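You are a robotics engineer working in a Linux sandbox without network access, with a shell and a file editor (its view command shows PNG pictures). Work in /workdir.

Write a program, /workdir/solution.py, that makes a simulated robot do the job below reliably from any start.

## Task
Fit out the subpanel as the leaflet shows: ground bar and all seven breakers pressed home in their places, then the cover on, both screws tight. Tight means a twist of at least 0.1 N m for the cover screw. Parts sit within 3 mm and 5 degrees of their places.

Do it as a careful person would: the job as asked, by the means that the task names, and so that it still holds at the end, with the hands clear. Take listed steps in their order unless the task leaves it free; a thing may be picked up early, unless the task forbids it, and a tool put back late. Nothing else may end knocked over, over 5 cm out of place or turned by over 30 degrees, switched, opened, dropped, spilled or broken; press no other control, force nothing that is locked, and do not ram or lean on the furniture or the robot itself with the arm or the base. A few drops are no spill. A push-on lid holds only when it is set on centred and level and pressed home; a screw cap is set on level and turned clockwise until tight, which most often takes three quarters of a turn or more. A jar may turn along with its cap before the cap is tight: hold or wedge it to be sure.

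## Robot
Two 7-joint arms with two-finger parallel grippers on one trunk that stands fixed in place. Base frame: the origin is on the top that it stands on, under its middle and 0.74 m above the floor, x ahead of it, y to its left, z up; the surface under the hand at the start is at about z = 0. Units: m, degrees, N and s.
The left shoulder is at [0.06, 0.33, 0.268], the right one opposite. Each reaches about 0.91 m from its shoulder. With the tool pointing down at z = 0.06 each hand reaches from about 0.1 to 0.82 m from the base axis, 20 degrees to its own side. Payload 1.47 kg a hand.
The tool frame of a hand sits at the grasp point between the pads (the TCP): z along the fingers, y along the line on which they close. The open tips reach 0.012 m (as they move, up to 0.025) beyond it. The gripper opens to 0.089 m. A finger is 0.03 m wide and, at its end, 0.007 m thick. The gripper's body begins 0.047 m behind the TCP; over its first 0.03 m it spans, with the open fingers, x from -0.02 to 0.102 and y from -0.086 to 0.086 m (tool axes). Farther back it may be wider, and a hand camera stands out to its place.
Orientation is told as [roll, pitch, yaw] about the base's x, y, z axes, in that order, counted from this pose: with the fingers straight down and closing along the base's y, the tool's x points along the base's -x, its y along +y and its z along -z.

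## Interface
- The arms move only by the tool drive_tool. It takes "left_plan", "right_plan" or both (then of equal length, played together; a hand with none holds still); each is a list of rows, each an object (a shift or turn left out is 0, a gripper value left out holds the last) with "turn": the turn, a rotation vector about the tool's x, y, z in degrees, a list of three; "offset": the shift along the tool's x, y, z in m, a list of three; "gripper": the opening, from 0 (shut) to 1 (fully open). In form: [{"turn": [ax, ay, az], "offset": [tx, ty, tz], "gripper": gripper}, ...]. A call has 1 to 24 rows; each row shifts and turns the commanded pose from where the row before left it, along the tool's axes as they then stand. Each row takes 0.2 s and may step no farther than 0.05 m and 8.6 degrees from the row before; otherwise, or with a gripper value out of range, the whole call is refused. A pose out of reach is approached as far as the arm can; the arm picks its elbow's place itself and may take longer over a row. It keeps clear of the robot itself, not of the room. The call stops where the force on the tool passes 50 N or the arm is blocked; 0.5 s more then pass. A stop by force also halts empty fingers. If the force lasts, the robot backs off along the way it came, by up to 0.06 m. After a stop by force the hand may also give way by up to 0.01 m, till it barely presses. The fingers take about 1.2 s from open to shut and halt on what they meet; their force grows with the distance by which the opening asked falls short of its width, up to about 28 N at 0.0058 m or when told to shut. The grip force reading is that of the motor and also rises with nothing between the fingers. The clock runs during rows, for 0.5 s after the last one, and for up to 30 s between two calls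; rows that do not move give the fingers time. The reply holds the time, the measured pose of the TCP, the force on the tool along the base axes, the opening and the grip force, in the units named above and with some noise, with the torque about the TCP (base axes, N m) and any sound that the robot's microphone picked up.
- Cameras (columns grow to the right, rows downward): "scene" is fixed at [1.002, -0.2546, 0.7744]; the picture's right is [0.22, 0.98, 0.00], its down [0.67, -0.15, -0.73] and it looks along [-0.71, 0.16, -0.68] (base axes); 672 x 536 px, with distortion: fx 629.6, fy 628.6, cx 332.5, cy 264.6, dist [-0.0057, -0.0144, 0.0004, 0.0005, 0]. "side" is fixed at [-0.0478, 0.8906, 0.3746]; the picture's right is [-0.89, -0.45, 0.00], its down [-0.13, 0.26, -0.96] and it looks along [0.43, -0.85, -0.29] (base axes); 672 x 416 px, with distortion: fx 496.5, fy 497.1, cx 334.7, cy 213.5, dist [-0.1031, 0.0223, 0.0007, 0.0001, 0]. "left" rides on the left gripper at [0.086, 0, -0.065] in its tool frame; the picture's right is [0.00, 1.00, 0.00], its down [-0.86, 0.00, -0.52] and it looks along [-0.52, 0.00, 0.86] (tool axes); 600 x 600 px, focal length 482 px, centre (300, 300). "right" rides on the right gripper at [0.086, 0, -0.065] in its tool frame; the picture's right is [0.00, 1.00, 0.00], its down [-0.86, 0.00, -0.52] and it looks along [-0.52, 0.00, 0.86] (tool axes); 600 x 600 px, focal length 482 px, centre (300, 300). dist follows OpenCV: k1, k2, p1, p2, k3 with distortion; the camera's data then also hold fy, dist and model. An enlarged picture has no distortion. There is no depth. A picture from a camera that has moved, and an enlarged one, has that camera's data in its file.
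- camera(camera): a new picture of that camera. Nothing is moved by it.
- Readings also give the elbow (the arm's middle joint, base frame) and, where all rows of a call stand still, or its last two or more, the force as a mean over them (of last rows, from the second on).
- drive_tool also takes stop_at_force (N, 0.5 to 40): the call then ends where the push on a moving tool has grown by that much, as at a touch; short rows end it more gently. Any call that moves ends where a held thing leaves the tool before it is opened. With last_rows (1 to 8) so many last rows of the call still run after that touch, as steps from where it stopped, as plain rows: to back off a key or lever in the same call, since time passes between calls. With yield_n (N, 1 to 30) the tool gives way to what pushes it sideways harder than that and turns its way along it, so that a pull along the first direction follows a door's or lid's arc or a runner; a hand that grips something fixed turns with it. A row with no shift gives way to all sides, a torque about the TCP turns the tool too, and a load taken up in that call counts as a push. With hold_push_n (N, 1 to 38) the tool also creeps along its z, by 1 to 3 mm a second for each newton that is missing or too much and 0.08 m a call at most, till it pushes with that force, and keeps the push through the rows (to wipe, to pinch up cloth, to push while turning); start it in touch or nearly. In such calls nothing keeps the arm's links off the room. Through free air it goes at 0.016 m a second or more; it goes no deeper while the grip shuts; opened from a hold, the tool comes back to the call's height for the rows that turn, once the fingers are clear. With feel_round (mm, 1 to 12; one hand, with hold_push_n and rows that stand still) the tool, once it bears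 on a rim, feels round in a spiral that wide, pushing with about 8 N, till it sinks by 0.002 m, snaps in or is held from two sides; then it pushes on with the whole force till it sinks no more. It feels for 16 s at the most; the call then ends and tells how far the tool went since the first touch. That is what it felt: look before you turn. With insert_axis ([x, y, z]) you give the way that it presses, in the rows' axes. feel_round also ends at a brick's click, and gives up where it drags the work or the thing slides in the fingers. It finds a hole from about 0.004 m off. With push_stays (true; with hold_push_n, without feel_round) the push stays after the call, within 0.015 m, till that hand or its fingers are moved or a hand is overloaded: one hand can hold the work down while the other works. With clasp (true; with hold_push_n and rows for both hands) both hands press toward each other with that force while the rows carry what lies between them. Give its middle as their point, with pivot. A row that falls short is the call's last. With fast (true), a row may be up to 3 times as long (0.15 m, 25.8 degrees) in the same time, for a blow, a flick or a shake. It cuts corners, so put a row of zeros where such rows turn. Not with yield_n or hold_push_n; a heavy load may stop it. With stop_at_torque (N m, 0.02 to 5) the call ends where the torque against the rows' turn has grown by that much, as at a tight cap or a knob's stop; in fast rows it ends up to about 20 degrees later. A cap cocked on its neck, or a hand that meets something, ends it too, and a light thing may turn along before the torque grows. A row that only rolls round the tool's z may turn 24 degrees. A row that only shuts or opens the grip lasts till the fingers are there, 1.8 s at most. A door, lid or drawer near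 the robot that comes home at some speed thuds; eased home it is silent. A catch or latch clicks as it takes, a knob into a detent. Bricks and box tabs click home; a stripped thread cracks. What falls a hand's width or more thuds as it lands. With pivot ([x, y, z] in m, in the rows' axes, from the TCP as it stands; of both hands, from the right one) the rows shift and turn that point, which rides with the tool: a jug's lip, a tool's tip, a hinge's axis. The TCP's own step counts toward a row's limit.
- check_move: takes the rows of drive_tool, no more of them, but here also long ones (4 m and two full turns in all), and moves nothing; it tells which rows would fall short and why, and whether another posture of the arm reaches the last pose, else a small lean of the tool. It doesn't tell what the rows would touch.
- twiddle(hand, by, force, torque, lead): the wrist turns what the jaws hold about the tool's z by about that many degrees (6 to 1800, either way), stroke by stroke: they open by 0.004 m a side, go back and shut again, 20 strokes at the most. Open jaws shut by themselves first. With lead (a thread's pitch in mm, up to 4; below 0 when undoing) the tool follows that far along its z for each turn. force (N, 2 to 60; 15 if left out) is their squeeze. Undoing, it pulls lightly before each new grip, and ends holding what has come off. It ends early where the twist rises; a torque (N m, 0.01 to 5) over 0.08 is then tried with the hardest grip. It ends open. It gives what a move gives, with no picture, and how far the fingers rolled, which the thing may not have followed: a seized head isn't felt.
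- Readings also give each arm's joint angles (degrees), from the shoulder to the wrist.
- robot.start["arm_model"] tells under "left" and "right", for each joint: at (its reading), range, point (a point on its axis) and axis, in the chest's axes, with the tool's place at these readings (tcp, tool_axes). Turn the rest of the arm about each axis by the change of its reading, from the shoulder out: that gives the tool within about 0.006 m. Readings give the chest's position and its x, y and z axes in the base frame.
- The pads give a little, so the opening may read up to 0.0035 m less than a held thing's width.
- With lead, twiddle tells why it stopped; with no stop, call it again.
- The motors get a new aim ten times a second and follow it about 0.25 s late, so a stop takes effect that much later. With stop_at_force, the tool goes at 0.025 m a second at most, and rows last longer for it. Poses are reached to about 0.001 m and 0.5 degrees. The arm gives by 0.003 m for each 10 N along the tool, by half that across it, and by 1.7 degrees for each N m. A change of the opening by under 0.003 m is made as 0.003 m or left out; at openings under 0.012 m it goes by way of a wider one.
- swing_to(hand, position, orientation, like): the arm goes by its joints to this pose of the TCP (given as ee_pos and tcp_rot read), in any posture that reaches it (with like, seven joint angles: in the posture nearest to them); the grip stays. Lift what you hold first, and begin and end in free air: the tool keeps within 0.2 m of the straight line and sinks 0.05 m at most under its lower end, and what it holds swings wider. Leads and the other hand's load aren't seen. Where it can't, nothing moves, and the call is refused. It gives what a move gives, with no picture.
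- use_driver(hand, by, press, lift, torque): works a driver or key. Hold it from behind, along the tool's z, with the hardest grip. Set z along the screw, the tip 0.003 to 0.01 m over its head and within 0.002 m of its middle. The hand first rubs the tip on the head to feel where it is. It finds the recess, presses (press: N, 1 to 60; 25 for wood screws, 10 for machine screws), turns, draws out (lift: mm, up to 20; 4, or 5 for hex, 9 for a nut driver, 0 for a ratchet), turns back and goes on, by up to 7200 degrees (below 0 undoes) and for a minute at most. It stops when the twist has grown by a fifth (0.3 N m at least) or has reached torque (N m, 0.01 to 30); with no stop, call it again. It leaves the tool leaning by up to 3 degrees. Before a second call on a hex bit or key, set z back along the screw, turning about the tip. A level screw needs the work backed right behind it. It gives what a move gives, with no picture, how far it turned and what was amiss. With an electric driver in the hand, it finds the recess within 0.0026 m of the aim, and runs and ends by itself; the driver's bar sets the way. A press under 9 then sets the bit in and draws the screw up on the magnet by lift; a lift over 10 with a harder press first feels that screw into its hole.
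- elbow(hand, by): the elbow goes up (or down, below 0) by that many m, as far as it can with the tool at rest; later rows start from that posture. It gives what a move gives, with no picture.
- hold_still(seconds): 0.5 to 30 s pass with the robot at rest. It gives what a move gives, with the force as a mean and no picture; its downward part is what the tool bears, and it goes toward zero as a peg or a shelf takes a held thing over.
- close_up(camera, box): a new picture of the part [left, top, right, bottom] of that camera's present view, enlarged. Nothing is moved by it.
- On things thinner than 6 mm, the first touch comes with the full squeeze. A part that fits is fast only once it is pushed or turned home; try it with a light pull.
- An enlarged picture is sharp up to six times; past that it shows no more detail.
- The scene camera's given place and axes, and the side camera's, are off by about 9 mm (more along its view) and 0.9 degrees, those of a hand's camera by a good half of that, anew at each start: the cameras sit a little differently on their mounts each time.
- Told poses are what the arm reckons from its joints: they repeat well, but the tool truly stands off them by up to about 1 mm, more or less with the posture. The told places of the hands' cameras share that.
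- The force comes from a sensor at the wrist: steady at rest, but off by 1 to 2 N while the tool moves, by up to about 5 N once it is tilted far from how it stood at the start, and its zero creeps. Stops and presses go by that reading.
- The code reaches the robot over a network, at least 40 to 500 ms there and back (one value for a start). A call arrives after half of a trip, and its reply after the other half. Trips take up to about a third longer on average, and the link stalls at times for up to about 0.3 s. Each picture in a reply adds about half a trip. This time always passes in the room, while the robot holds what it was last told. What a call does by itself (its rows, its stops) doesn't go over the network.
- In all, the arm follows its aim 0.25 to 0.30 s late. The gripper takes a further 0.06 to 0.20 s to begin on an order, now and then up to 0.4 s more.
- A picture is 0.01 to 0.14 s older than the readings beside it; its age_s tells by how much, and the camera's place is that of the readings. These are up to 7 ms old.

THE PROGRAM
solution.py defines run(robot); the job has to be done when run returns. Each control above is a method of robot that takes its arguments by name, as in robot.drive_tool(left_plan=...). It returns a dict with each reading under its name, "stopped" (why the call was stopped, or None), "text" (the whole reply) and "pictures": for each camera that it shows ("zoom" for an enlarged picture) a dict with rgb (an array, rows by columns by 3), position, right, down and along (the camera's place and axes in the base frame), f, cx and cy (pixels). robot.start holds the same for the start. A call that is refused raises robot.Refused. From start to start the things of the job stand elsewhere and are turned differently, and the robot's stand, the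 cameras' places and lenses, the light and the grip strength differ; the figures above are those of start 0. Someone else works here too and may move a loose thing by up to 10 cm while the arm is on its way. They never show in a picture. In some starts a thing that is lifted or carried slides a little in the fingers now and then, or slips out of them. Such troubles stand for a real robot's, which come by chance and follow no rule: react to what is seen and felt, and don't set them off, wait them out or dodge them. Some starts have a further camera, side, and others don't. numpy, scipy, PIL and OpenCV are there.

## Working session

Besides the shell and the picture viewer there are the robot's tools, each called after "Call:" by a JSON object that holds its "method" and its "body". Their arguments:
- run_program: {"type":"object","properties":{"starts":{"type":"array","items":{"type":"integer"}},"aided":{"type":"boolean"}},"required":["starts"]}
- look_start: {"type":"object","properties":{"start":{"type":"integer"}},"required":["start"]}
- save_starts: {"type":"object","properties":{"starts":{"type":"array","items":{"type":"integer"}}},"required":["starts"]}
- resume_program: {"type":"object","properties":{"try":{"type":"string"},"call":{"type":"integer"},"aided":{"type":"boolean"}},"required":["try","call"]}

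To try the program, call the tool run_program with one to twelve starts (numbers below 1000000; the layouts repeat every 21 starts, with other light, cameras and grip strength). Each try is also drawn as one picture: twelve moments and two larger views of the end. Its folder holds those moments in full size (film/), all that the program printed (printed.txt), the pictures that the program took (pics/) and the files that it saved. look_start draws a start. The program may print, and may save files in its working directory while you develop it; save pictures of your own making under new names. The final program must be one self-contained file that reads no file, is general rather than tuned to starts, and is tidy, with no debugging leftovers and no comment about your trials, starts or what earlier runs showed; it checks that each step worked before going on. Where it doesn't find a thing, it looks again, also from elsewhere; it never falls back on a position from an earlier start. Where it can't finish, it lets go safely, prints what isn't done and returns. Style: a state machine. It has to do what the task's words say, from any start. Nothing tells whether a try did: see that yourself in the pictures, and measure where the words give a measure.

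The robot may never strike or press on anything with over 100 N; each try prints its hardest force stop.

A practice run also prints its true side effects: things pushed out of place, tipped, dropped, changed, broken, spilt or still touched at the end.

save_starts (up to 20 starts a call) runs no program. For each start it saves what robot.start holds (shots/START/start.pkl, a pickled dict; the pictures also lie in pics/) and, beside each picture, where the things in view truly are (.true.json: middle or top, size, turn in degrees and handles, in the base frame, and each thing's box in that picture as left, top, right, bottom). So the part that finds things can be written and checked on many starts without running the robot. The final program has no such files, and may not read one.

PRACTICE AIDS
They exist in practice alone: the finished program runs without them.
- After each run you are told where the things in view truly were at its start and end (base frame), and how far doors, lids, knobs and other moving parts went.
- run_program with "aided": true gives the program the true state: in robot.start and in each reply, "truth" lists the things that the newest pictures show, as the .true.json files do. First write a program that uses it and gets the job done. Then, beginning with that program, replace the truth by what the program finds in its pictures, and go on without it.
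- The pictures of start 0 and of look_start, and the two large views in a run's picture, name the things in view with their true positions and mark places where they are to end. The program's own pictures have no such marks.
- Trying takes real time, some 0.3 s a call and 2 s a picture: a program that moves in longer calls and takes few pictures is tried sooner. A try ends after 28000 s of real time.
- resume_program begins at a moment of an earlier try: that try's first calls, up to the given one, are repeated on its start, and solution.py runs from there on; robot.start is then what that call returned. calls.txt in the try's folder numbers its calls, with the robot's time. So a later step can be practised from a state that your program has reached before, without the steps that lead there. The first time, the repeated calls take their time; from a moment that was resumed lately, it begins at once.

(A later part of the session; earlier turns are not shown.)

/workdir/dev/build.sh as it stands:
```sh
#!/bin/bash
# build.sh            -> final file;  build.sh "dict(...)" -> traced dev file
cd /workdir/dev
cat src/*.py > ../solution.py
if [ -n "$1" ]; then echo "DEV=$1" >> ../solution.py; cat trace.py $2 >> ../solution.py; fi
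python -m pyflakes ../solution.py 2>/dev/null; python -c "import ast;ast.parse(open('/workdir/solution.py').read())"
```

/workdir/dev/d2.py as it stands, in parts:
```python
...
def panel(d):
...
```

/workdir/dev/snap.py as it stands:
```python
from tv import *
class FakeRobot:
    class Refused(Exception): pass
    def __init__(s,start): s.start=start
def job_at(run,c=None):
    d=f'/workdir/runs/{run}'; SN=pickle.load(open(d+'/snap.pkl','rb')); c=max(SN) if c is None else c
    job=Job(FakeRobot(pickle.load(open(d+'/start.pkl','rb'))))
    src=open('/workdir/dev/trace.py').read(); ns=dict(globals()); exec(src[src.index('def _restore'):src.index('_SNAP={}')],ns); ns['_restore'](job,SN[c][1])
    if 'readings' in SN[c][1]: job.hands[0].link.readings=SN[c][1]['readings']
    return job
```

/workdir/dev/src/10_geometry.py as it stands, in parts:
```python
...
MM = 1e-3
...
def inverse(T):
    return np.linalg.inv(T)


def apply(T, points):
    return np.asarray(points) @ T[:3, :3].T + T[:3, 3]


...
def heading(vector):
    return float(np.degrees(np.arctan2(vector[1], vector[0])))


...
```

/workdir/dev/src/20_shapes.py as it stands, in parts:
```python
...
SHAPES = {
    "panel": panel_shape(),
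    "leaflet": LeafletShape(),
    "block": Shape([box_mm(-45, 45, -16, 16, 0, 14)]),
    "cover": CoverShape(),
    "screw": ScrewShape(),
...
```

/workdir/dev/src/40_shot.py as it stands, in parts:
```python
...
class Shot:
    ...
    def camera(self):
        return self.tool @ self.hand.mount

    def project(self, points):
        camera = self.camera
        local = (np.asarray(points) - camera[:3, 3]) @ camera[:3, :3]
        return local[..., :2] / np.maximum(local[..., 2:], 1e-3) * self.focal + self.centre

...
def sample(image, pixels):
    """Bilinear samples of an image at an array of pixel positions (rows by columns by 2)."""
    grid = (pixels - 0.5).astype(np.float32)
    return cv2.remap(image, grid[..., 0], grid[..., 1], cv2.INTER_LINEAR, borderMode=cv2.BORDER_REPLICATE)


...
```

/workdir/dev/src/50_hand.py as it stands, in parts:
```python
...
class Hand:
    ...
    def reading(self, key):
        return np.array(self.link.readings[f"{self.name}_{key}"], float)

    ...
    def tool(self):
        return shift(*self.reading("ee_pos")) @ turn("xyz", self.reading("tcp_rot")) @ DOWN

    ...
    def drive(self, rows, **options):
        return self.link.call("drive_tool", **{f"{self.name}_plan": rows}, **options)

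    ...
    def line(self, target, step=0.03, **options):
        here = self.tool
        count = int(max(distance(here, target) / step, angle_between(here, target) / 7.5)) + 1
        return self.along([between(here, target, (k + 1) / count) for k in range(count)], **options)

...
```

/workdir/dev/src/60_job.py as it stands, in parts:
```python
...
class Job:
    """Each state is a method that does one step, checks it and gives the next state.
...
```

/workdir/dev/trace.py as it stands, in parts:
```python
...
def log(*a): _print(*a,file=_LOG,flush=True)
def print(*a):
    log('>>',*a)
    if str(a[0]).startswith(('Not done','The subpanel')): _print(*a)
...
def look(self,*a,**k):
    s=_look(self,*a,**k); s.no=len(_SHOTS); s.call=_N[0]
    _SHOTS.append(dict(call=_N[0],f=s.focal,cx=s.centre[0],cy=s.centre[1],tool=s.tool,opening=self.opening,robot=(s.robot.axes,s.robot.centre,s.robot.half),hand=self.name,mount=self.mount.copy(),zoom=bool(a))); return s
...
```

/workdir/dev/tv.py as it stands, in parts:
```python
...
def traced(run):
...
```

View /workdir/v/a.png

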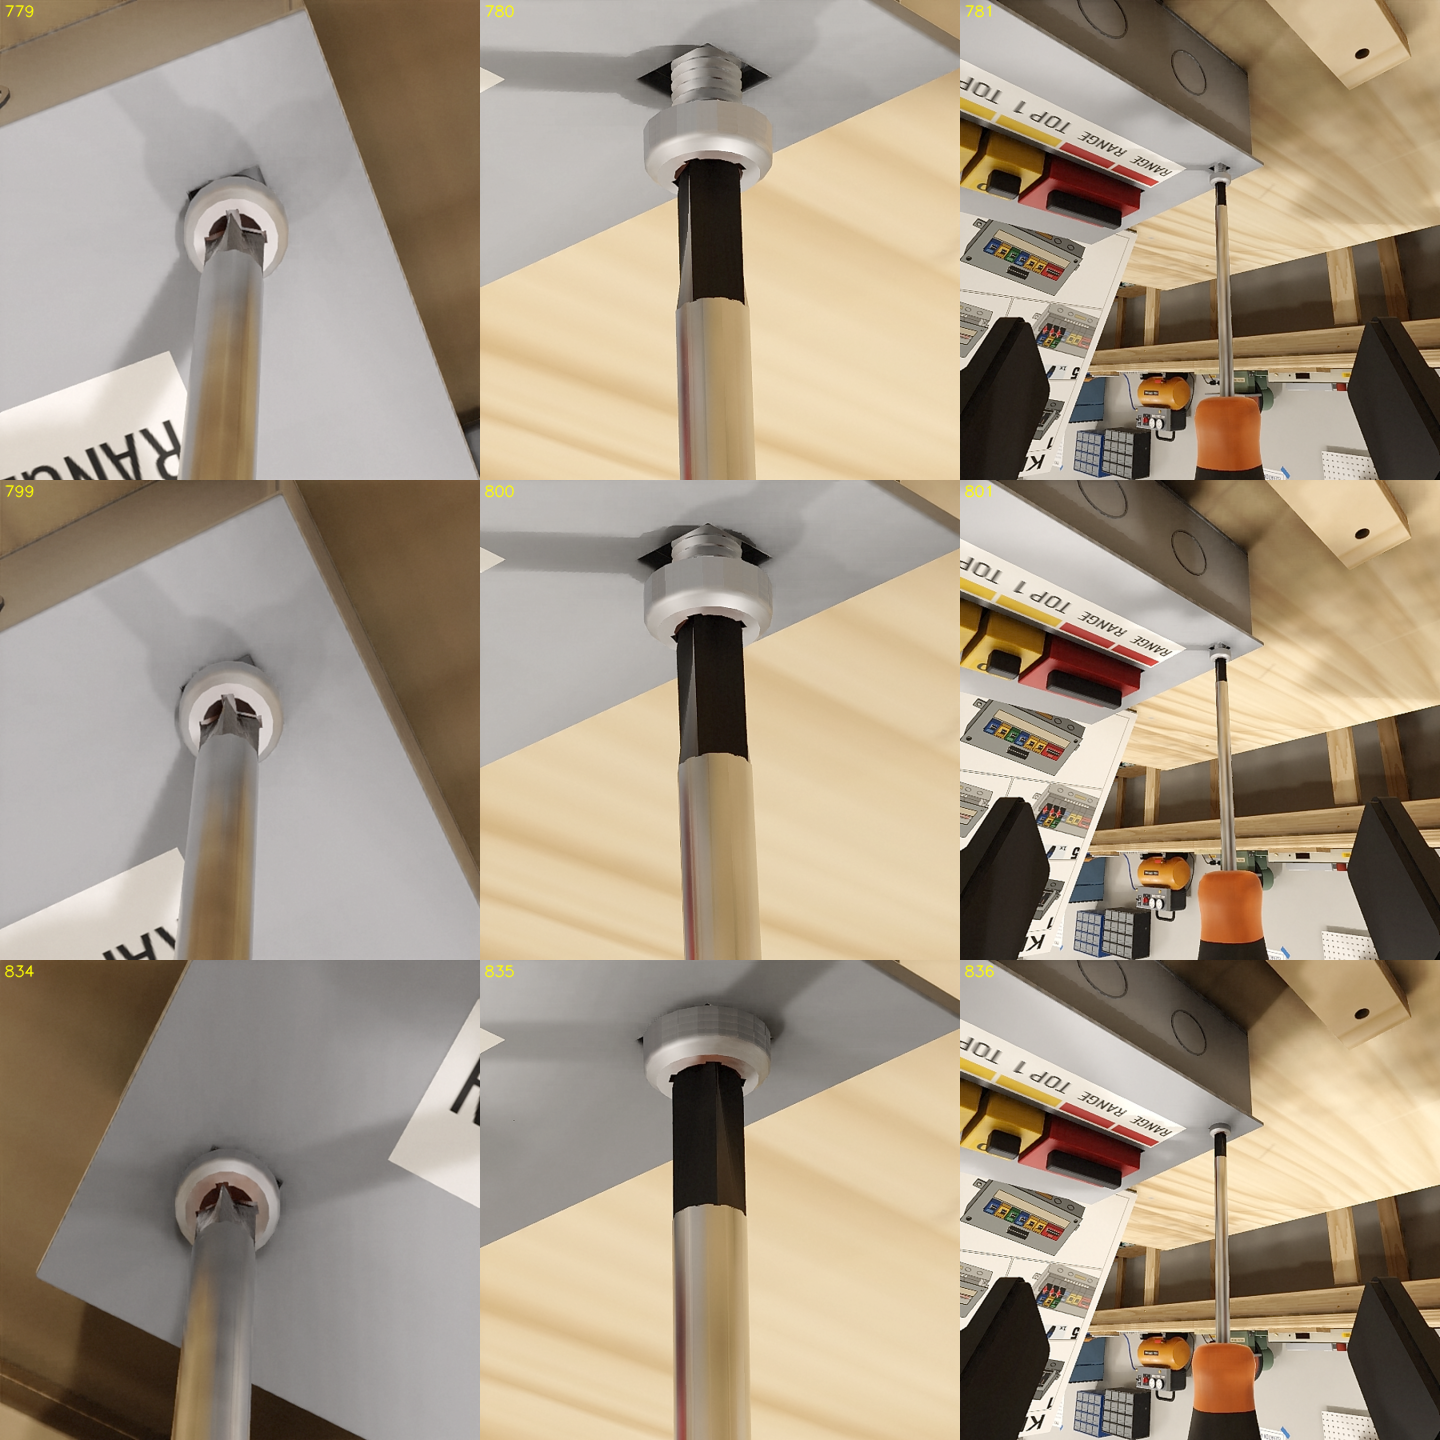

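```bash
cd /workdir/dev; tail -1 ../runs/037_start21/calls.txt
cat > exp.py <<'E'

def tell(hand,tip,W,what): log('  ',what,'yaw',round(heading(hand.tool[:3,1]),1),'tip',apply(inverse(W.panel.T)@hand.tool,tip)*1000,'F',hand.reading('wrist_force'),hand.reading('torque').tolist())
def state_x(self):
    hand=self.seating.hand; P=hand.partner; W=self.world; tip=np.array([-3.8,1.3,182.7])*MM
    def roll(deg,n,**o): return hand.drive([{'turn':[0,0,deg]}]*n,pivot=tip.tolist(),**o)
    tell(hand,tip,W,'start')
    hand.drive([{}]*6,hold_push_n=10.); tell(hand,tip,W,'pushed')
    for limit in (.1,.15,.2,.2):
        roll(1,24,hold_push_n=10.,stop_at_torque=limit); tell(hand,tip,W,f'limit {limit}')
    for k in range(14):
        roll(1.5,2,hold_push_n=10.); tell(hand,tip,W,'step')
        if k in (0,13): P.look(apply(hand.tool,tip),.04); P.look()
    raise KeyboardInterrupt
Job.state_x=state_x
E
./build.sh "dict(setbacks=0,resume=('034_start21',837),snap=747,state='state_x',truth=('cover screw','driver'))" exp.py
```

```text
837 1459.4 s hold_still
```

Call:
{"method": "resume_program", "body": {"try": "037_start21", "call": 837, "aided": true}}

```text
start 21: the program ran to its end; ended at 1484 s after 23 calls; force stops 0; side effects: pb driver is still touched; picture: runs/038_start21/film.png
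truly, at the start (base frame, m): steel cover middle [0.38, -0.362, 0.011], turned -92.0 degrees; red double breaker middle [0.446, 0.112, 0.027], turned -174.0 degrees; yellow breaker middle [0.346, 0.17, 0.013], turned -94.0 degrees; yellow breaker middle [0.121, 0.165, 0.013], turned 101.0 degrees; blue breaker middle [0.097, -0.103, 0.013], turned 48.0 degrees; green breaker middle [0.222, 0.183, 0.013], turned -159.0 degrees; yellow breaker middle [0.221, 0.288, 0.035], turned -74.0 degrees; blue breaker middle [0.213, 0.381, 0.013], turned -139.0 degrees; ground bar middle [0.342, 0.304, 0.006], turned 69.0 degrees; cover screw middle [0.475, 0.036, 0.004], turned -5.0 degrees; cover screw middle [0.261, 0.107, 0.004], turned 39.0 degrees; subpanel leaflet middle [0.6, -0.035, 0.133], turned -91.0 degrees; subpanel screwdriver middle [0.215, -0.126, 0.015], turned -76.0 degrees; screw block middle [0.208, 0.068, 0.007], turned -90.0 degrees
truly, at the end (base frame, m): steel cover middle [0.345, -0.06, 0.069], turned -90.0 degrees; red double breaker middle [0.345, 0.024, 0.047], turned -90.0 degrees; yellow breaker middle [0.345, -0.018, 0.047], turned -90.0 degrees; yellow breaker middle [0.345, -0.13, 0.047], turned -90.0 degrees; blue breaker middle [0.345, -0.074, 0.047], turned -90.0 degrees; green breaker middle [0.345, -0.102, 0.047], turned -90.0 degrees; yellow breaker middle [0.345, -0.046, 0.047], turned -90.0 degrees; blue breaker middle [0.345, -0.158, 0.047], turned -90.0 degrees; cover screw middle [0.276, 0.065, 0.052], turned 86.0 degrees; cover screw middle [0.414, -0.184, 0.058], turned 164.0 degrees; subpanel screwdriver middle [0.278, 0.063, 0.163], turned 160.0 degrees; screw block middle [0.208, 0.068, 0.007], turned -90.0 degrees;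 subpanel leaflet middle [0.6, -0.035, 0.133], turned -91.0 degrees
dev stop
```

```bash
cd /workdir/dev; cut -c1-250 ../runs/038_start21/log.txt | grep -v "^   line\|^   feel" | sed 's/the commanded pose.*F /F /; s/pivot.: [^]]*\]//'; grep -v "^[0-9]* [0-9.]* s" ../runs/038_start21/calls.txt | head; cat ../runs/038_start21/printed.txt
```

```text
   start yaw -61.7 tip [-68.4 123.7  59.8] F [-0.7 -0.3  0.7] [0.05, -0.08, -0.02]
   pushed yaw -61.7 tip [-68.1 123.7  59.9] F [-1.7  1.   9.8] [0.28, 0.18, -0.03]
   [839] drive_tool left {', 'hold_push_n': 10.0, 'stop_at_torque': 0.1} ['stopped in row 5 (left hand): the torque grew by the amount asked; F [-0.5, 0.0, 0
   limit 0.1 yaw -64.3 tip [-67.7 123.7  59.8] F [-0.5  0.   0.5] [0.04, -0.07, -0.02]
   [840] drive_tool left {', 'hold_push_n': 10.0, 'stop_at_torque': 0.15} ['stopped in row 3 (left hand): the torque grew by the amount asked; F [-0.6, -0.2,
   limit 0.15 yaw -64.8 tip [-67.8 123.8  59.8] F [-0.6 -0.2  0.7] [0.01, -0.08, -0.02]
   [841] drive_tool left {', 'hold_push_n': 10.0, 'stop_at_torque': 0.2} ['stopped in row 3 (left hand): the torque grew by the amount asked; F [-0.3, -0.4, 
   limit 0.2 yaw -65.2 tip [-67.3 123.6  59.7] F [-0.3 -0.4  0.6] [0.03, -0.06, -0.02]
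   [842] drive_tool left {', 'hold_push_n': 10.0, 'stop_at_torque': 0.2} ['stopped in row 3 (left hand): the torque grew by the amount asked; F [-0.4, -0.3, 
   limit 0.2 yaw -65.6 tip [-66.9 123.7  59.7] F [-0.4 -0.3  0.6] [0.03, -0.1, -0.03]
   step yaw -67.8 tip [-67.  123.8  59.8] F [-2.1  1.6 12.5] [0.37, 0.25, 0.31]
   TRUTH [(' screw', [0.276, 0.065, 0.052], 124.0, 0), (' screw', [0.414, -0.184, 0.058], 164.0, 0), ('driver', [0.277, 0.063, 0.163], -167.0, 84)]
   step yaw -71.0 tip [-66.6 123.5  59.7] F [-0.8  0.8 10.1] [0.29, 0.12, 0.31]
   step yaw -73.7 tip [-66.8 123.2  59.9] F [-1.1  0.8  9.7] [0.27, 0.07, 0.37]
   step yaw -76.6 tip [-66.6 123.3  59.6] F [-0.9  0.8  9.7] [0.21, 0.06, 0.41]
   step yaw -79.5 tip [-66.7 123.   59.7] F [-1.1  0.3  9.8] [0.21, 0.07, 0.45]
   step yaw -82.5 tip [-66.6 123.   59.7] F [-1.1  0.3  9.3] [0.18, 0.08, 0.51]
   step yaw -85.4 tip [-66.6 122.7  59.7] F [-1.6 -0.2  9.5] [0.15, 0.2, 0.56]
   step yaw -88.3 tip [-66.5 122.7  59.8] F [-1.2  0.1  9.2] [0.22, 0.07, 0.57]
   step yaw -91.1 tip [-66.4 122.5  59.9] F [-1.   0.2  9.4] [0.11, 0.03, 0.57]
   step yaw -94.0 tip [-66.1 122.3  59.8] F [-1.   0.1  9.1] [0.21, 0.03, 0.65]
   step yaw -97.0 tip [-66.2 121.8  59.6] F [-1.9 -0.3 10.8] [0.12, 0.14, 0.74]
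   step yaw -99.9 tip [-65.9 122.2  59.7] F [-1.1 -0.4 10.5] [0.12, 0.08, 0.75]
   step yaw -102.7 tip [-65.5 121.3  59.7] F [-0.7 -0.5 10.6] [0.14, 0.04, 0.76]
   step yaw -105.9 tip [-65.4 121.3  59.7] F [-1.  -0.4 10.3] [0.05, 0.13, 0.71]
   TRUTH [(' screw', [0.276, 0.065, 0.052], 86.0, 0), (' screw', [0.414, -0.184, 0.058], 164.0, 0), ('driver', [0.278, 0.063, 0.163], 160.0, 83)]
dev stop
```

```bash
cd /workdir/dev
cat > x2.py <<'E'
from snap import *
get,S,F=traced('034_start21'); T=[f for f in F if f[0]==694][-1][3]
ims=[]
for c in (694,698,700):
    s=get(c)[0]; eye=apply(inverse(T),s.camera[:3,3]); side=np.cross((0,0,1),eye); side/=np.linalg.norm(side)
    z=np.arange(-12,216,.14); y=np.arange(-24,24,.14)
    pts=(z[None,:,None]*np.array((0,0,1))+y[:,None,None]*side)*MM
    im=sample(s.rgb[:,:,::-1].copy(),s.project(apply(T,pts.reshape(-1,3)).reshape(pts.shape))); im=(255*(im/255)**.7).astype(np.uint8)
    for k in range(-10,215,10): u=int((k+12)/.14); cv2.line(im,(u,0),(u,14),(0,0,0),1); cv2.putText(im,str(k),(u-12,28),0,.4,(0,0,0))
    for a,b in SHAPES['driver'].PROFILE:
        for sg in(-1,1): cv2.circle(im,(int((a+12)/.14),int((sg*b+24)/.14)),2,(255,0,255),-1)
    print(c,eye*1000); ims.append(im)
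cv2.imwrite('/workdir/v/a.png',np.vstack(ims))
E
python x2.py
```

```text
694 [-245.52   32.14  229.06]
698 [-247.74  -24.79   11.7 ]
700 [-256.47   63.82  104.09]
```

View /workdir/v/a.png

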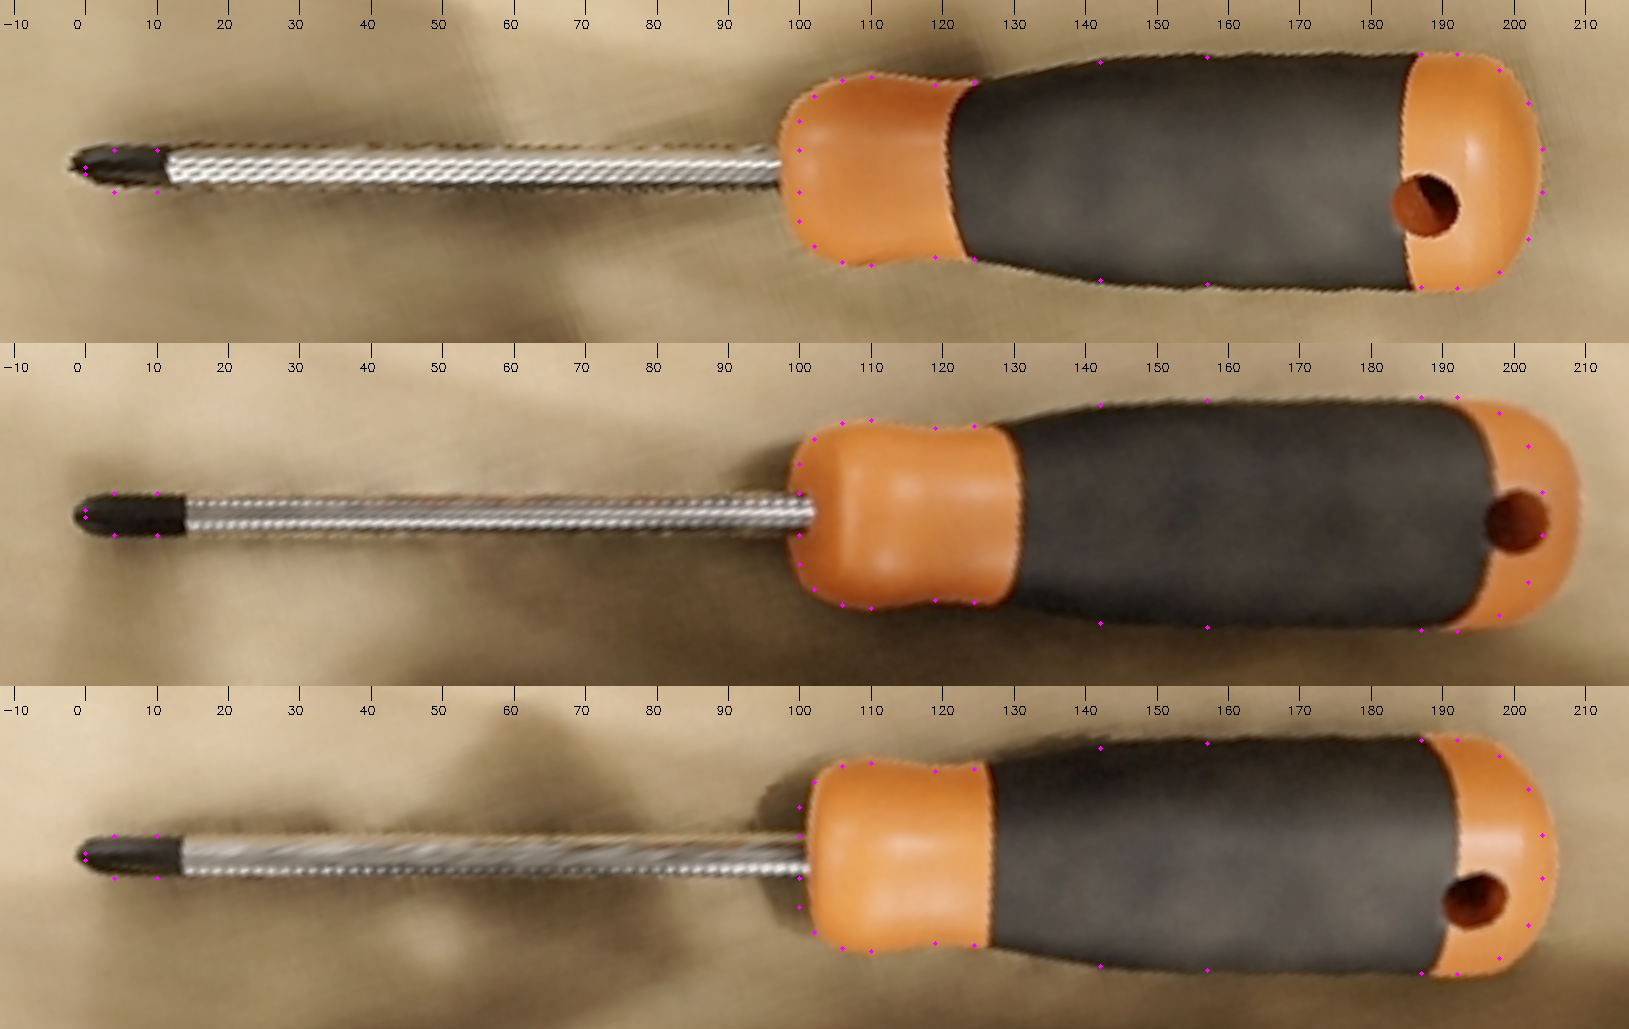

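```bash
cd /workdir/dev/src; cat 43_hunt.py 45_world.py; grep -n "driver\|orange" 42_search.py
```

```text
# ------------------------------------------------------------------------------------------------
# Finding a thing that may lie in any way, from several sides
# ------------------------------------------------------------------------------------------------

def box_skin(box, spacing, tone, weight=1.0):
    """Rows of [point, normal times area, tone] spread over the faces of a box."""
    size = box[1] - box[0]
    counts = np.ceil(size / (spacing * MM)).astype(int)
    rows = []
    for axis, side in itertools.product(range(3), (0, 1)):
        shares = [[side] if k == axis else (np.arange(count) + 0.5) / count for k, count in enumerate(counts)]
        points = box[0] + np.array(list(itertools.product(*shares))) * size
        facing = np.eye(3)[axis] * (2 * side - 1) * weight * size.prod() / size[axis] / len(points)
        rows.append(np.c_[points, np.tile(np.r_[facing, tone], (len(points), 1))])
    return np.vstack(rows)


def rod_skin(radius, low, high, rings, tone=0):
    """The same for an upright cylinder (mm)."""
    rows = []
    for angle, ring in itertools.product(np.arange(8) * np.pi / 4, np.arange(rings) + 0.5):
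        outward = np.array((np.cos(angle + ring), np.sin(angle + ring), 0))
        area = np.pi * radius / 4 * (high - low) / rings
        rows.append(np.r_[radius * outward + (0, 0, low + ring / rings * (high - low)), area * MM * outward, tone / MM])
        rows += [np.r_[0.8 * radius * outward + (0, 0, z), 0, 0, way * np.pi * radius ** 2 / 8 * MM, tone / MM]
                 for z, way in ((low, -1), (high, 1)) if ring < 1]
    return np.array(rows) * MM


def skin_of(kind):
    """Points on a thing's surface. Tone 0 is that of its most telling colour."""
    boxes = SHAPES[kind].boxes
    if kind in BREAKERS:
        return np.vstack([box_skin(boxes[0], 15, 1, 0.35), box_skin(boxes[1], 8, 0), box_skin(boxes[2], 10, 1)])
    if kind == "screw":
        return np.vstack([rod_skin(2.7, 0, 20, 8), rod_skin(5.4, 20, 23.8, 2)])
    if kind == "driver":
        return np.vstack([rod_skin(12, 102, 123, 4), rod_skin(14.5, 127, 185, 6, 1), rod_skin(15, 189, 201, 3)])
    if kind == "bar":
        return box_skin(boxes[0], 6, 0)
    return np.vstack([box_skin(box, 30, 0) for box in boxes[:-1]] + [box_skin(boxes[-1], 10, 1, 3)])


def tones_of(kind, shot, per_mm):
    """For each pixel and tone, from -1 to 1: does the picture show it?"""
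    if kind in BREAKERS:
        return breaker_evidence(shot, kind)[..., ::-1]
    if kind == "driver":
        red, green, blue = np.moveaxis(shot.level, -1, 0)
        glow = red - green + (red - np.percentile(red[::4, ::4], 75)) / 4       # wood in shade is as warm, but darker
        orange = ramp(np.minimum(glow - 0.32, green - blue - 0.25), 0.1)
        return np.dstack([orange, np.minimum(breaker_evidence(shot, "red")[..., 0], -orange)])
    dark = ramp(shot.inky - np.percentile(shot.inky[::4, ::4], 25) - 1.2, 0.35)
    cool = ramp(shot.cool - np.percentile(shot.cool[::4, ::4], 15) - 0.2, 0.12)
    grey = np.minimum(cool, -dark)

    def standing_out(measure, within):
        return measure - np.maximum(blurred(measure, within * per_mm), -0.5) - 0.5

    if kind == "bar":           # in the panel's shade it is dark, yet lighter than what is round it
        lighter = ramp(blurred(shot.bright, 0.5 * per_mm) - blurred(shot.bright, 10 * per_mm) - 0.05, 0.1)
        grey = np.maximum(standing_out(grey, 14), np.minimum(lighter, cool))
    elif kind == "screw":       # on the grey cover, only its glints give it away
        glints = blurred(np.abs(blurred(shot.bright, 0.3 * per_mm) - blurred(shot.bright, 1.2 * per_mm)), per_mm)
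        on_grey = blurred(grey, 8 * per_mm) > 0.2
        grey = np.where(on_grey, standing_out(ramp(glints - 0.025, 0.015), 5), standing_out(grey, 5))
    return np.dstack([grey, dark])


def orange_spot(shots, area, blockers):
    """The place where these pictures show most of the screwdriver's colour."""
    view = TopView(area, 0.02, 4 * MM)
    laid, seen = np.float32([view.lay(shot, tones_of("driver", shot, 1)[..., 0], blockers) for shot in shots]).swapaxes(0, 1)
    orange = (seen * (laid > 0.5)).sum(0) / np.maximum(seen.sum(0), 1)
    return view.points(*cv2.minMaxLoc(blurred(orange, 3))[3])


def directions(count):
    """Unit vectors spread evenly over the sphere."""
    z, angle = np.linspace(-1, 1, count + 2)[1:-1], np.arange(count) * np.pi * (3 - 5 ** 0.5)
    return np.c_[np.sqrt(1 - z ** 2) * np.cos(angle), np.sqrt(1 - z ** 2) * np.sin(angle), z]


SIGHTS = directions(400)


@functools.cache
def probes_of(kind):
    """A thing's skin, and for each of the SIGHTS the share of each of its points and the edge marks in view."""
    shape, skin = SHAPES[kind], skin_of(kind)
    own, areas, marks = Solids([(np.eye(4), shape.boxes)]), [], []
    for sight in SIGHTS:
        areas.append(np.maximum(skin[:, 3:6] @ sight, 0) * ~own.hide(skin[:, :3], sight))
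        shown = shape.marks_from(shape.middle + 0.3 * sight)
        shown = shown[~own.hide(shown[:, :3], sight), :6]
        marks.append(shown[np.linspace(0, len(shown) - 1, 90).astype(int)])
    areas = np.array(areas) / np.sum(areas, axis=1).mean()
    return np.float32(skin[areas.any(0)]), np.float32(areas[:, areas.any(0)]), np.float32(marks)


class Witness:
    """A picture, made ready to rate many poses of one kind of thing at once."""

    def __init__(self, kind, shot, place, *known):
        self.kind, self.shot, self.camera = kind, shot, shot.camera
        self.per_mm = shot.focal * MM / np.linalg.norm(place - self.camera[:3, 3])
        rays = shot.rays(np.dstack(np.meshgrid(*((np.arange(150) + 0.5) * size / 150 for size in shot.size))))
        depth = np.min([np.full((150, 150), 9), *(solids.first_hit(self.camera[:3, 3], rays) for solids in known)], axis=0)
        self.depth = cv2.resize(np.float32(depth), tuple(shot.size.tolist()), interpolation=cv2.INTER_NEAREST)
        self.tones = np.ascontiguousarray(tones_of(kind, shot, self.per_mm), np.float32)
        level = blurred(shot.level, max(0.3 * self.per_mm, 0.5))
        across, down = np.gradient(level, axis=1), np.gradient(level, axis=0)
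        strength = (across ** 2 + down ** 2).sum(-1, keepdims=True) + 3 * (0.025 / max(self.per_mm / 2, 1)) ** 2
        self.edges = np.dstack([(across ** 2 - down ** 2).sum(-1), 2 * (across * down).sum(-1)]) / strength
        self.focus(1.0)

    def focus(self, blur):
        """Blur the picture's measures by this many mm."""
        self.soft_tones = blurred(self.tones, 0.5 * blur * self.per_mm)
        edges = blurred(self.edges, 0.5 * blur * self.per_mm) * np.sqrt(max(blur, 1))
        self.soft_edges = np.dstack([edges, np.ones_like(edges[..., 0])]).astype(np.float32)

    def lookup(self, image, local):
        """The image at points given in the camera's frame; zero where something known hides them."""
        pixels = local[..., :2] / np.maximum(local[..., 2:], 0.01) * self.shot.focal + self.shot.centre
        seen = self.shot.inside(pixels) & (sample(self.depth, pixels) > local[..., 2] - 4 * MM)
        return sample(image, pixels) * seen[..., None]

    def rate(self, poses):
        """For each pose: how well the colours bear it out, how well the edges do, and how much of it is in view."""
        skin, areas, marks = probes_of(self.kind)
        T = np.float32(inverse(self.camera) @ poses)
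        turned, moved = T[:, :3, :3].transpose(0, 2, 1), T[:, None, :3, 3]
        sight = ((-(turned @ T[:, :3, 3:])[..., 0] - SHAPES[self.kind].middle) @ SIGHTS.T).argmax(1)
        tones = self.lookup(self.soft_tones, skin[:, :3] @ turned + moved)
        colours = np.where(skin[:, 6] == 0, tones[..., 0], tones[..., 1]) * areas[sight]
        points, along = marks[sight, :, :3] @ turned + moved, marks[sight, :, 3:] @ turned
        u, v = np.moveaxis(along[..., :2] * points[..., 2:] - points[..., :2] * along[..., 2:], -1, 0)
        edges = self.lookup(self.soft_edges, points)
        aligned = (edges[..., 0] * (v * v - u * u) - edges[..., 1] * 2 * u * v) / (u * u + v * v + 1e-4)
        return np.c_[colours.sum(1), aligned.mean(1), edges[..., 2].mean(1)]


def held_screw(shot, T):
    """The pose of a screw in the fingers. One picture doesn't tell its distance, so it is sought across the view."""
    middle = pose(shot.tool[:3, :3], apply(T, SHAPES["screw"].middle))
    witness = Witness("screw", shot, middle[:3, 3])
    witness.focus(0.4)
    across = np.cross((0, 1, 0), apply(inverse(middle), shot.camera[:3, 3]))
    across /= np.linalg.norm(across)
    slides, sides, tilts = np.mgrid[-7:7.1:0.2, -1:1.1:0.25, -12:13:4].reshape(3, -1)
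    steps = np.tile(np.eye(4), (len(slides), 1, 1))
    steps[:, :3, :3] = Rotation.from_rotvec(np.outer(tilts, (0, 1, 0)), degrees=True).as_matrix()
    steps[:, :3, 3] = (np.outer(slides, across) + np.outer(sides, (0, 1, 0))) * MM
    poses = middle @ steps @ inverse(middle) @ T
    scores = witness.rate(poses)[:, 1] - 0.004 * np.abs(slides) - 0.01 * np.abs(tilts)
    return poses[scores.argmax()] if scores.max() > 0.42 else T


def screw_height(shots, panels, seat):
    """How far a screw stands above its seat, or None if the hole is empty. Each picture has its own pose of the panel."""
    steps, total = np.mgrid[-1:1.1:0.25, -1:1.1:0.25, -0.5:11:0.5].reshape(3, -1).T, 0
    for shot, panel in zip(shots, panels):
        poses = np.tile(panel[0] @ seat, (len(steps), 1, 1))
        witness = Witness("screw", shot, poses[0, :3, 3] + (0, 0, 0.025), Solids([panel]), shot.robot)
        witness.focus(0.4)
        poses[:, :3, 3] += steps * MM
        total += witness.rate(poses)
    scores = total[:, 1] / np.maximum(total[:, 2], 0.3) - 0.03 * np.hypot(*steps[:, :2].T)
    return steps[scores.argmax(), 2] * MM if scores.max() > 0.38 else None


LEAST_RATING = {"screw": (0.3, 0.36), "bar": (0.15, 0.6), "cover": (0.0, 0.5)}        # of colours and of edges
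FLAT = np.array((1, 1, 0, 0, 0, 1))     # the steps that leave a thing lying as it does


class Hunt:
    """A random search of an area for the pose of a thing that several pictures bear out best."""

    def __init__(self, kind, shots, area, robot, things):
        self.kind, self.shape, self.dice = kind, SHAPES[kind], np.random.default_rng(0)
        self.skin, self.area, self.shots, self.others = probes_of(kind)[0], area, shots, robot + things
        self.witnesses = [Witness(kind, shot, np.r_[area.mean(0), 0.03], Solids(self.others), shot.robot) for shot in shots]
        self.ground = TopView(area + [[-self.shape.radius], [self.shape.radius]], 1.0, 1.5 * MM)
        above = self.ground.points(*np.meshgrid(*map(np.arange, self.ground.size)))
        self.heights = np.float32(np.maximum(1 - Solids(things).first_hit(above, np.broadcast_to((0, 0, -1), above.shape)), 0))

    def level_under(self, points):
        """The height of the bench, or of what is known to stand on it."""
        return sample(self.heights, (points[..., :2] - self.ground.origin[:2]) / self.ground.cell + 0.5)

    def rate(self, poses):
        points = self.skin[:, :3] @ poses[:, :3, :3].transpose(0, 2, 1) + poses[:, None, :3, 3]
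        sunk = np.clip((self.level_under(points) - points[..., 2]) / (4 * MM) - 0.5, 0, 1).mean(1)
        return np.mean([witness.rate(poses)[:, :2].sum(1) for witness in self.witnesses], axis=0) - 3 * sunk

    def telling_points(self, poses):
        """For each pose, the way from its origin to some point of the telling colour."""
        return np.einsum("nij,nj->ni", poses[:, :3, :3], self.dice.choice(self.skin[self.skin[:, 6] == 0, :3], len(poses)))

    def anyhow(self, count=20000):
        """Poses, turned at random, that have a point of the telling colour where most pictures show that."""
        places = self.dice.uniform(np.r_[self.area[0], 0], np.r_[self.area[1], 0.05], (400, 1000, 3))
        places[..., 2] *= min(self.shape.radius / 0.03, 2.0)
        places[..., 2] += self.level_under(places)
        votes = np.mean([witness.lookup(witness.tones, apply(inverse(witness.camera), places))[..., 0]
                         for witness in self.witnesses], axis=0)
        chance = np.exp(7 * votes.ravel().astype(float))
        angles = self.dice.uniform((0, np.cos(np.radians(self.shape.steepest)), 0), (2 * np.pi, 1, 2 * np.pi), (count, 3))
        angles[:, 1] = np.arccos(angles[:, 1])
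        poses = np.tile(np.eye(4), (count, 1, 1))
        poses[:, :3, :3] = Rotation.from_euler("ZYZ", angles).as_matrix()
        poses[:, :3, 3] = self.dice.choice(places.reshape(-1, 3), count, p=chance / chance.sum()) - self.telling_points(poses)
        return poses

    def climb(self, poses, free=1):
        """Let the poses take random steps uphill, ever fewer of them on ever sharper pictures. Gives the best."""
        size = min(self.shape.radius / 0.05, 1.5)
        for count, blur, rounds in ((600, 8, 12), (250, 4, 25), (80, 2, 50), (25, 1, 80)):
            for witness in self.witnesses:
                witness.focus(blur * size)
            scores = np.concatenate([self.rate(poses[k:k + 2000]) for k in range(0, len(poses), 2000)])
            best = np.argsort(-scores)[:count]
            poses, scores, count = poses[best], scores[best], len(best)
            for _ in range(rounds):
                steps = self.dice.normal(size=(count, 6)) * self.dice.uniform(0.1, 1, (count, 1)) ** 2 * free * blur * size * MM
                pivots, tried = self.telling_points(poses), poses.copy()
                spins = Rotation.from_rotvec(3 * steps[:, 3:] / self.shape.radius).as_matrix()
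                tried[:, :3, :3] = spins @ poses[:, :3, :3]
                tried[:, :3, 3] += 1.5 * steps[:, :3] + pivots - np.einsum("nij,nj->ni", spins, pivots)
                rated = self.rate(tried)
                better = rated > scores
                poses[better], scores[better] = tried[better], rated[better]
        return self.shape.plain(poses[scores.argmax()])

    def polish(self, T, free=1):
        """The best pose near this one, or None if the pictures don't bear that out."""
        T = self.climb(np.repeat(self.shape.lookalikes(T) if free is not FLAT else [T], 20, axis=0), free)
        if self.kind != "screw":
            sigma = spread(4, 4, 4, 5, 5, 5) * np.maximum(free, 0.01)
            T = fit(self.shape, T, self.shots, sigma, radii=WIDE if self.kind == "cover" else NEAR, others=self.others)[0]
        colours, edges, views = self.support(T)
        least = LEAST_RATING.get(self.kind, (0.48, 0.5))
        return T if colours > least[0] and edges > least[1] and views > 0.4 * min(len(self.shots), 3) else None

    def support(self, T):
        """How well colours and edges bear out this pose, and in how many pictures it is in view."""
        for witness in self.witnesses:
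            witness.focus(min(self.shape.radius / 0.05, 1.0))
        poses = np.array([T @ shift(z=z) for z in (0, -0.02, 0.02)])
        (colours, edges, views), *beyond = sum(witness.rate(poses) for witness in self.witnesses)
        if self.kind == "screw":        # a piece of a screwdriver's shaft would go on at one end
            colours -= max(beyond[0][0], beyond[1][0])
        return colours / max(views, 0.1), edges / max(views, 0.1), views

    def find(self):
        """The thing, or None. If it nearly rests on something level, it is taken to do so."""
        attempts = (self.polish(self.climb(self.anyhow())) for _ in range(3))
        T = next((T for T in attempts if T is not None), None)
        if T is None:
            return None
        thing = Thing(self.kind, T)
        rest = raised(self.shape.settled(T), float(self.level_under(apply(T, self.skin[None, :, :3])).max()))
        if np.abs(apply(rest, self.skin[:, :3]) - apply(T, self.skin[:, :3])).max() < 1.9 * MM:
            thing.T = rest if self.kind == "screw" else best_fit(self.shape, self.shape.lookalikes(rest), self.shots, self.others)[0]
        thing.settle(self.shots, self.others)
        return thing




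# ------------------------------------------------------------------------------------------------
# What is known of the bench
# ------------------------------------------------------------------------------------------------

def column(radius, low, high):
    """Three boxes that enclose an upright cylinder (mm)."""
    return np.array([box_mm(-a * radius, a * radius, -b * radius, b * radius, low, high)
                     for a, b in ((1, 0.5), (0.5, 1), (0.87, 0.87))])


def slab(height):
    return np.eye(4), [box_mm(-400, 1100, -1400, 1400, -100, height / MM)]


TRUNK = [(np.eye(4), np.vstack([column(50, 0, 75), [box_mm(-110, 85, -30, 30, 70, 125)]])),
         (shift(z=0.1) @ turn("y", -12), column(26, 0, 900))]
ARM_BASE = np.vstack([column(64, 0, 15), column(52, 0, 150), column(44, 150, 340), [box_mm(-105, 0, -35, 35, 0, 75)]])
SHOULDER = column(105, 160, 380)
PATCH = 0.16        # half the width of what is searched at a time


class World:
    def __init__(self, shoulders):
        self.robot = TRUNK + [(shift(*shoulder[:2]), ARM_BASE) for shoulder in shoulders]
        self.panel = self.leaflet = None
        self.loose = []

    def things(self):
        return [thing for thing in (self.panel, self.leaflet) if thing] + self.loose

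    def all_of(self, kind):
        return [thing for thing in self.loose if thing.kind == kind]

    def work_area(self):
        y = self.panel.T[1, 3]
        return np.array([(-0.04, y - 0.5), (0.71, y + 0.55)])

    def over_panel(self, place):
        return (np.abs(apply(inverse(self.panel.T), place)[:2]) < (0.086, 0.139)).all()

    def patches(self, first):
        """The middles of patches that cover the work area, beginning at `first` or else at the panel."""
        low, high = self.work_area() + [[0.13], [-0.13]]
        grid = [np.array((x, y, 0.02)) for x in np.linspace(low[0], high[0], 3) for y in np.linspace(low[1], high[1], 4)]
        first = np.r_[(self.panel.middle if first is None else first)[:2], 0.02]
        return [first] + sorted(grid, key=lambda place: np.linalg.norm(place - first))

    def blockers(self, without=None):
        """What may stand between a camera and the bench."""
        return self.robot + [thing.solid for thing in self.things() if thing is not without]

    def hunt(self, kind, shots, place, reach, without=None, more=()):
        """A search of these pictures for a thing that lies within reach of the place."""
        things = [thing.solid for thing in self.things() if thing is not without]
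        return Hunt(kind, shots, place[:2] + [[-reach], [reach]], self.robot, things + list(more))

    def keep_out(self):
        """Space that belongs to the neighbouring work, or that has not been looked at yet."""
        if self.leaflet is None:
            return [box_mm(0, 1100, -1400, 1400, 0, 150), box_mm(470, 1100, -1400, 1400, 0, 270)]
        y = self.panel.T[1, 3] / MM
        return [box_mm(730, 1100, -1400, y + 280, 0, 250), box_mm(130, 730, -1400, y - 530, 0, 150),
                box_mm(500, 730, -1400, y - 480, 0, 270)]

    def obstacles(self, without=None):
        return [(np.eye(4), self.keep_out())] + self.blockers(without)

32:    """Its ends count most, as they tell a screw from a piece of a screwdriver's shaft."""
```

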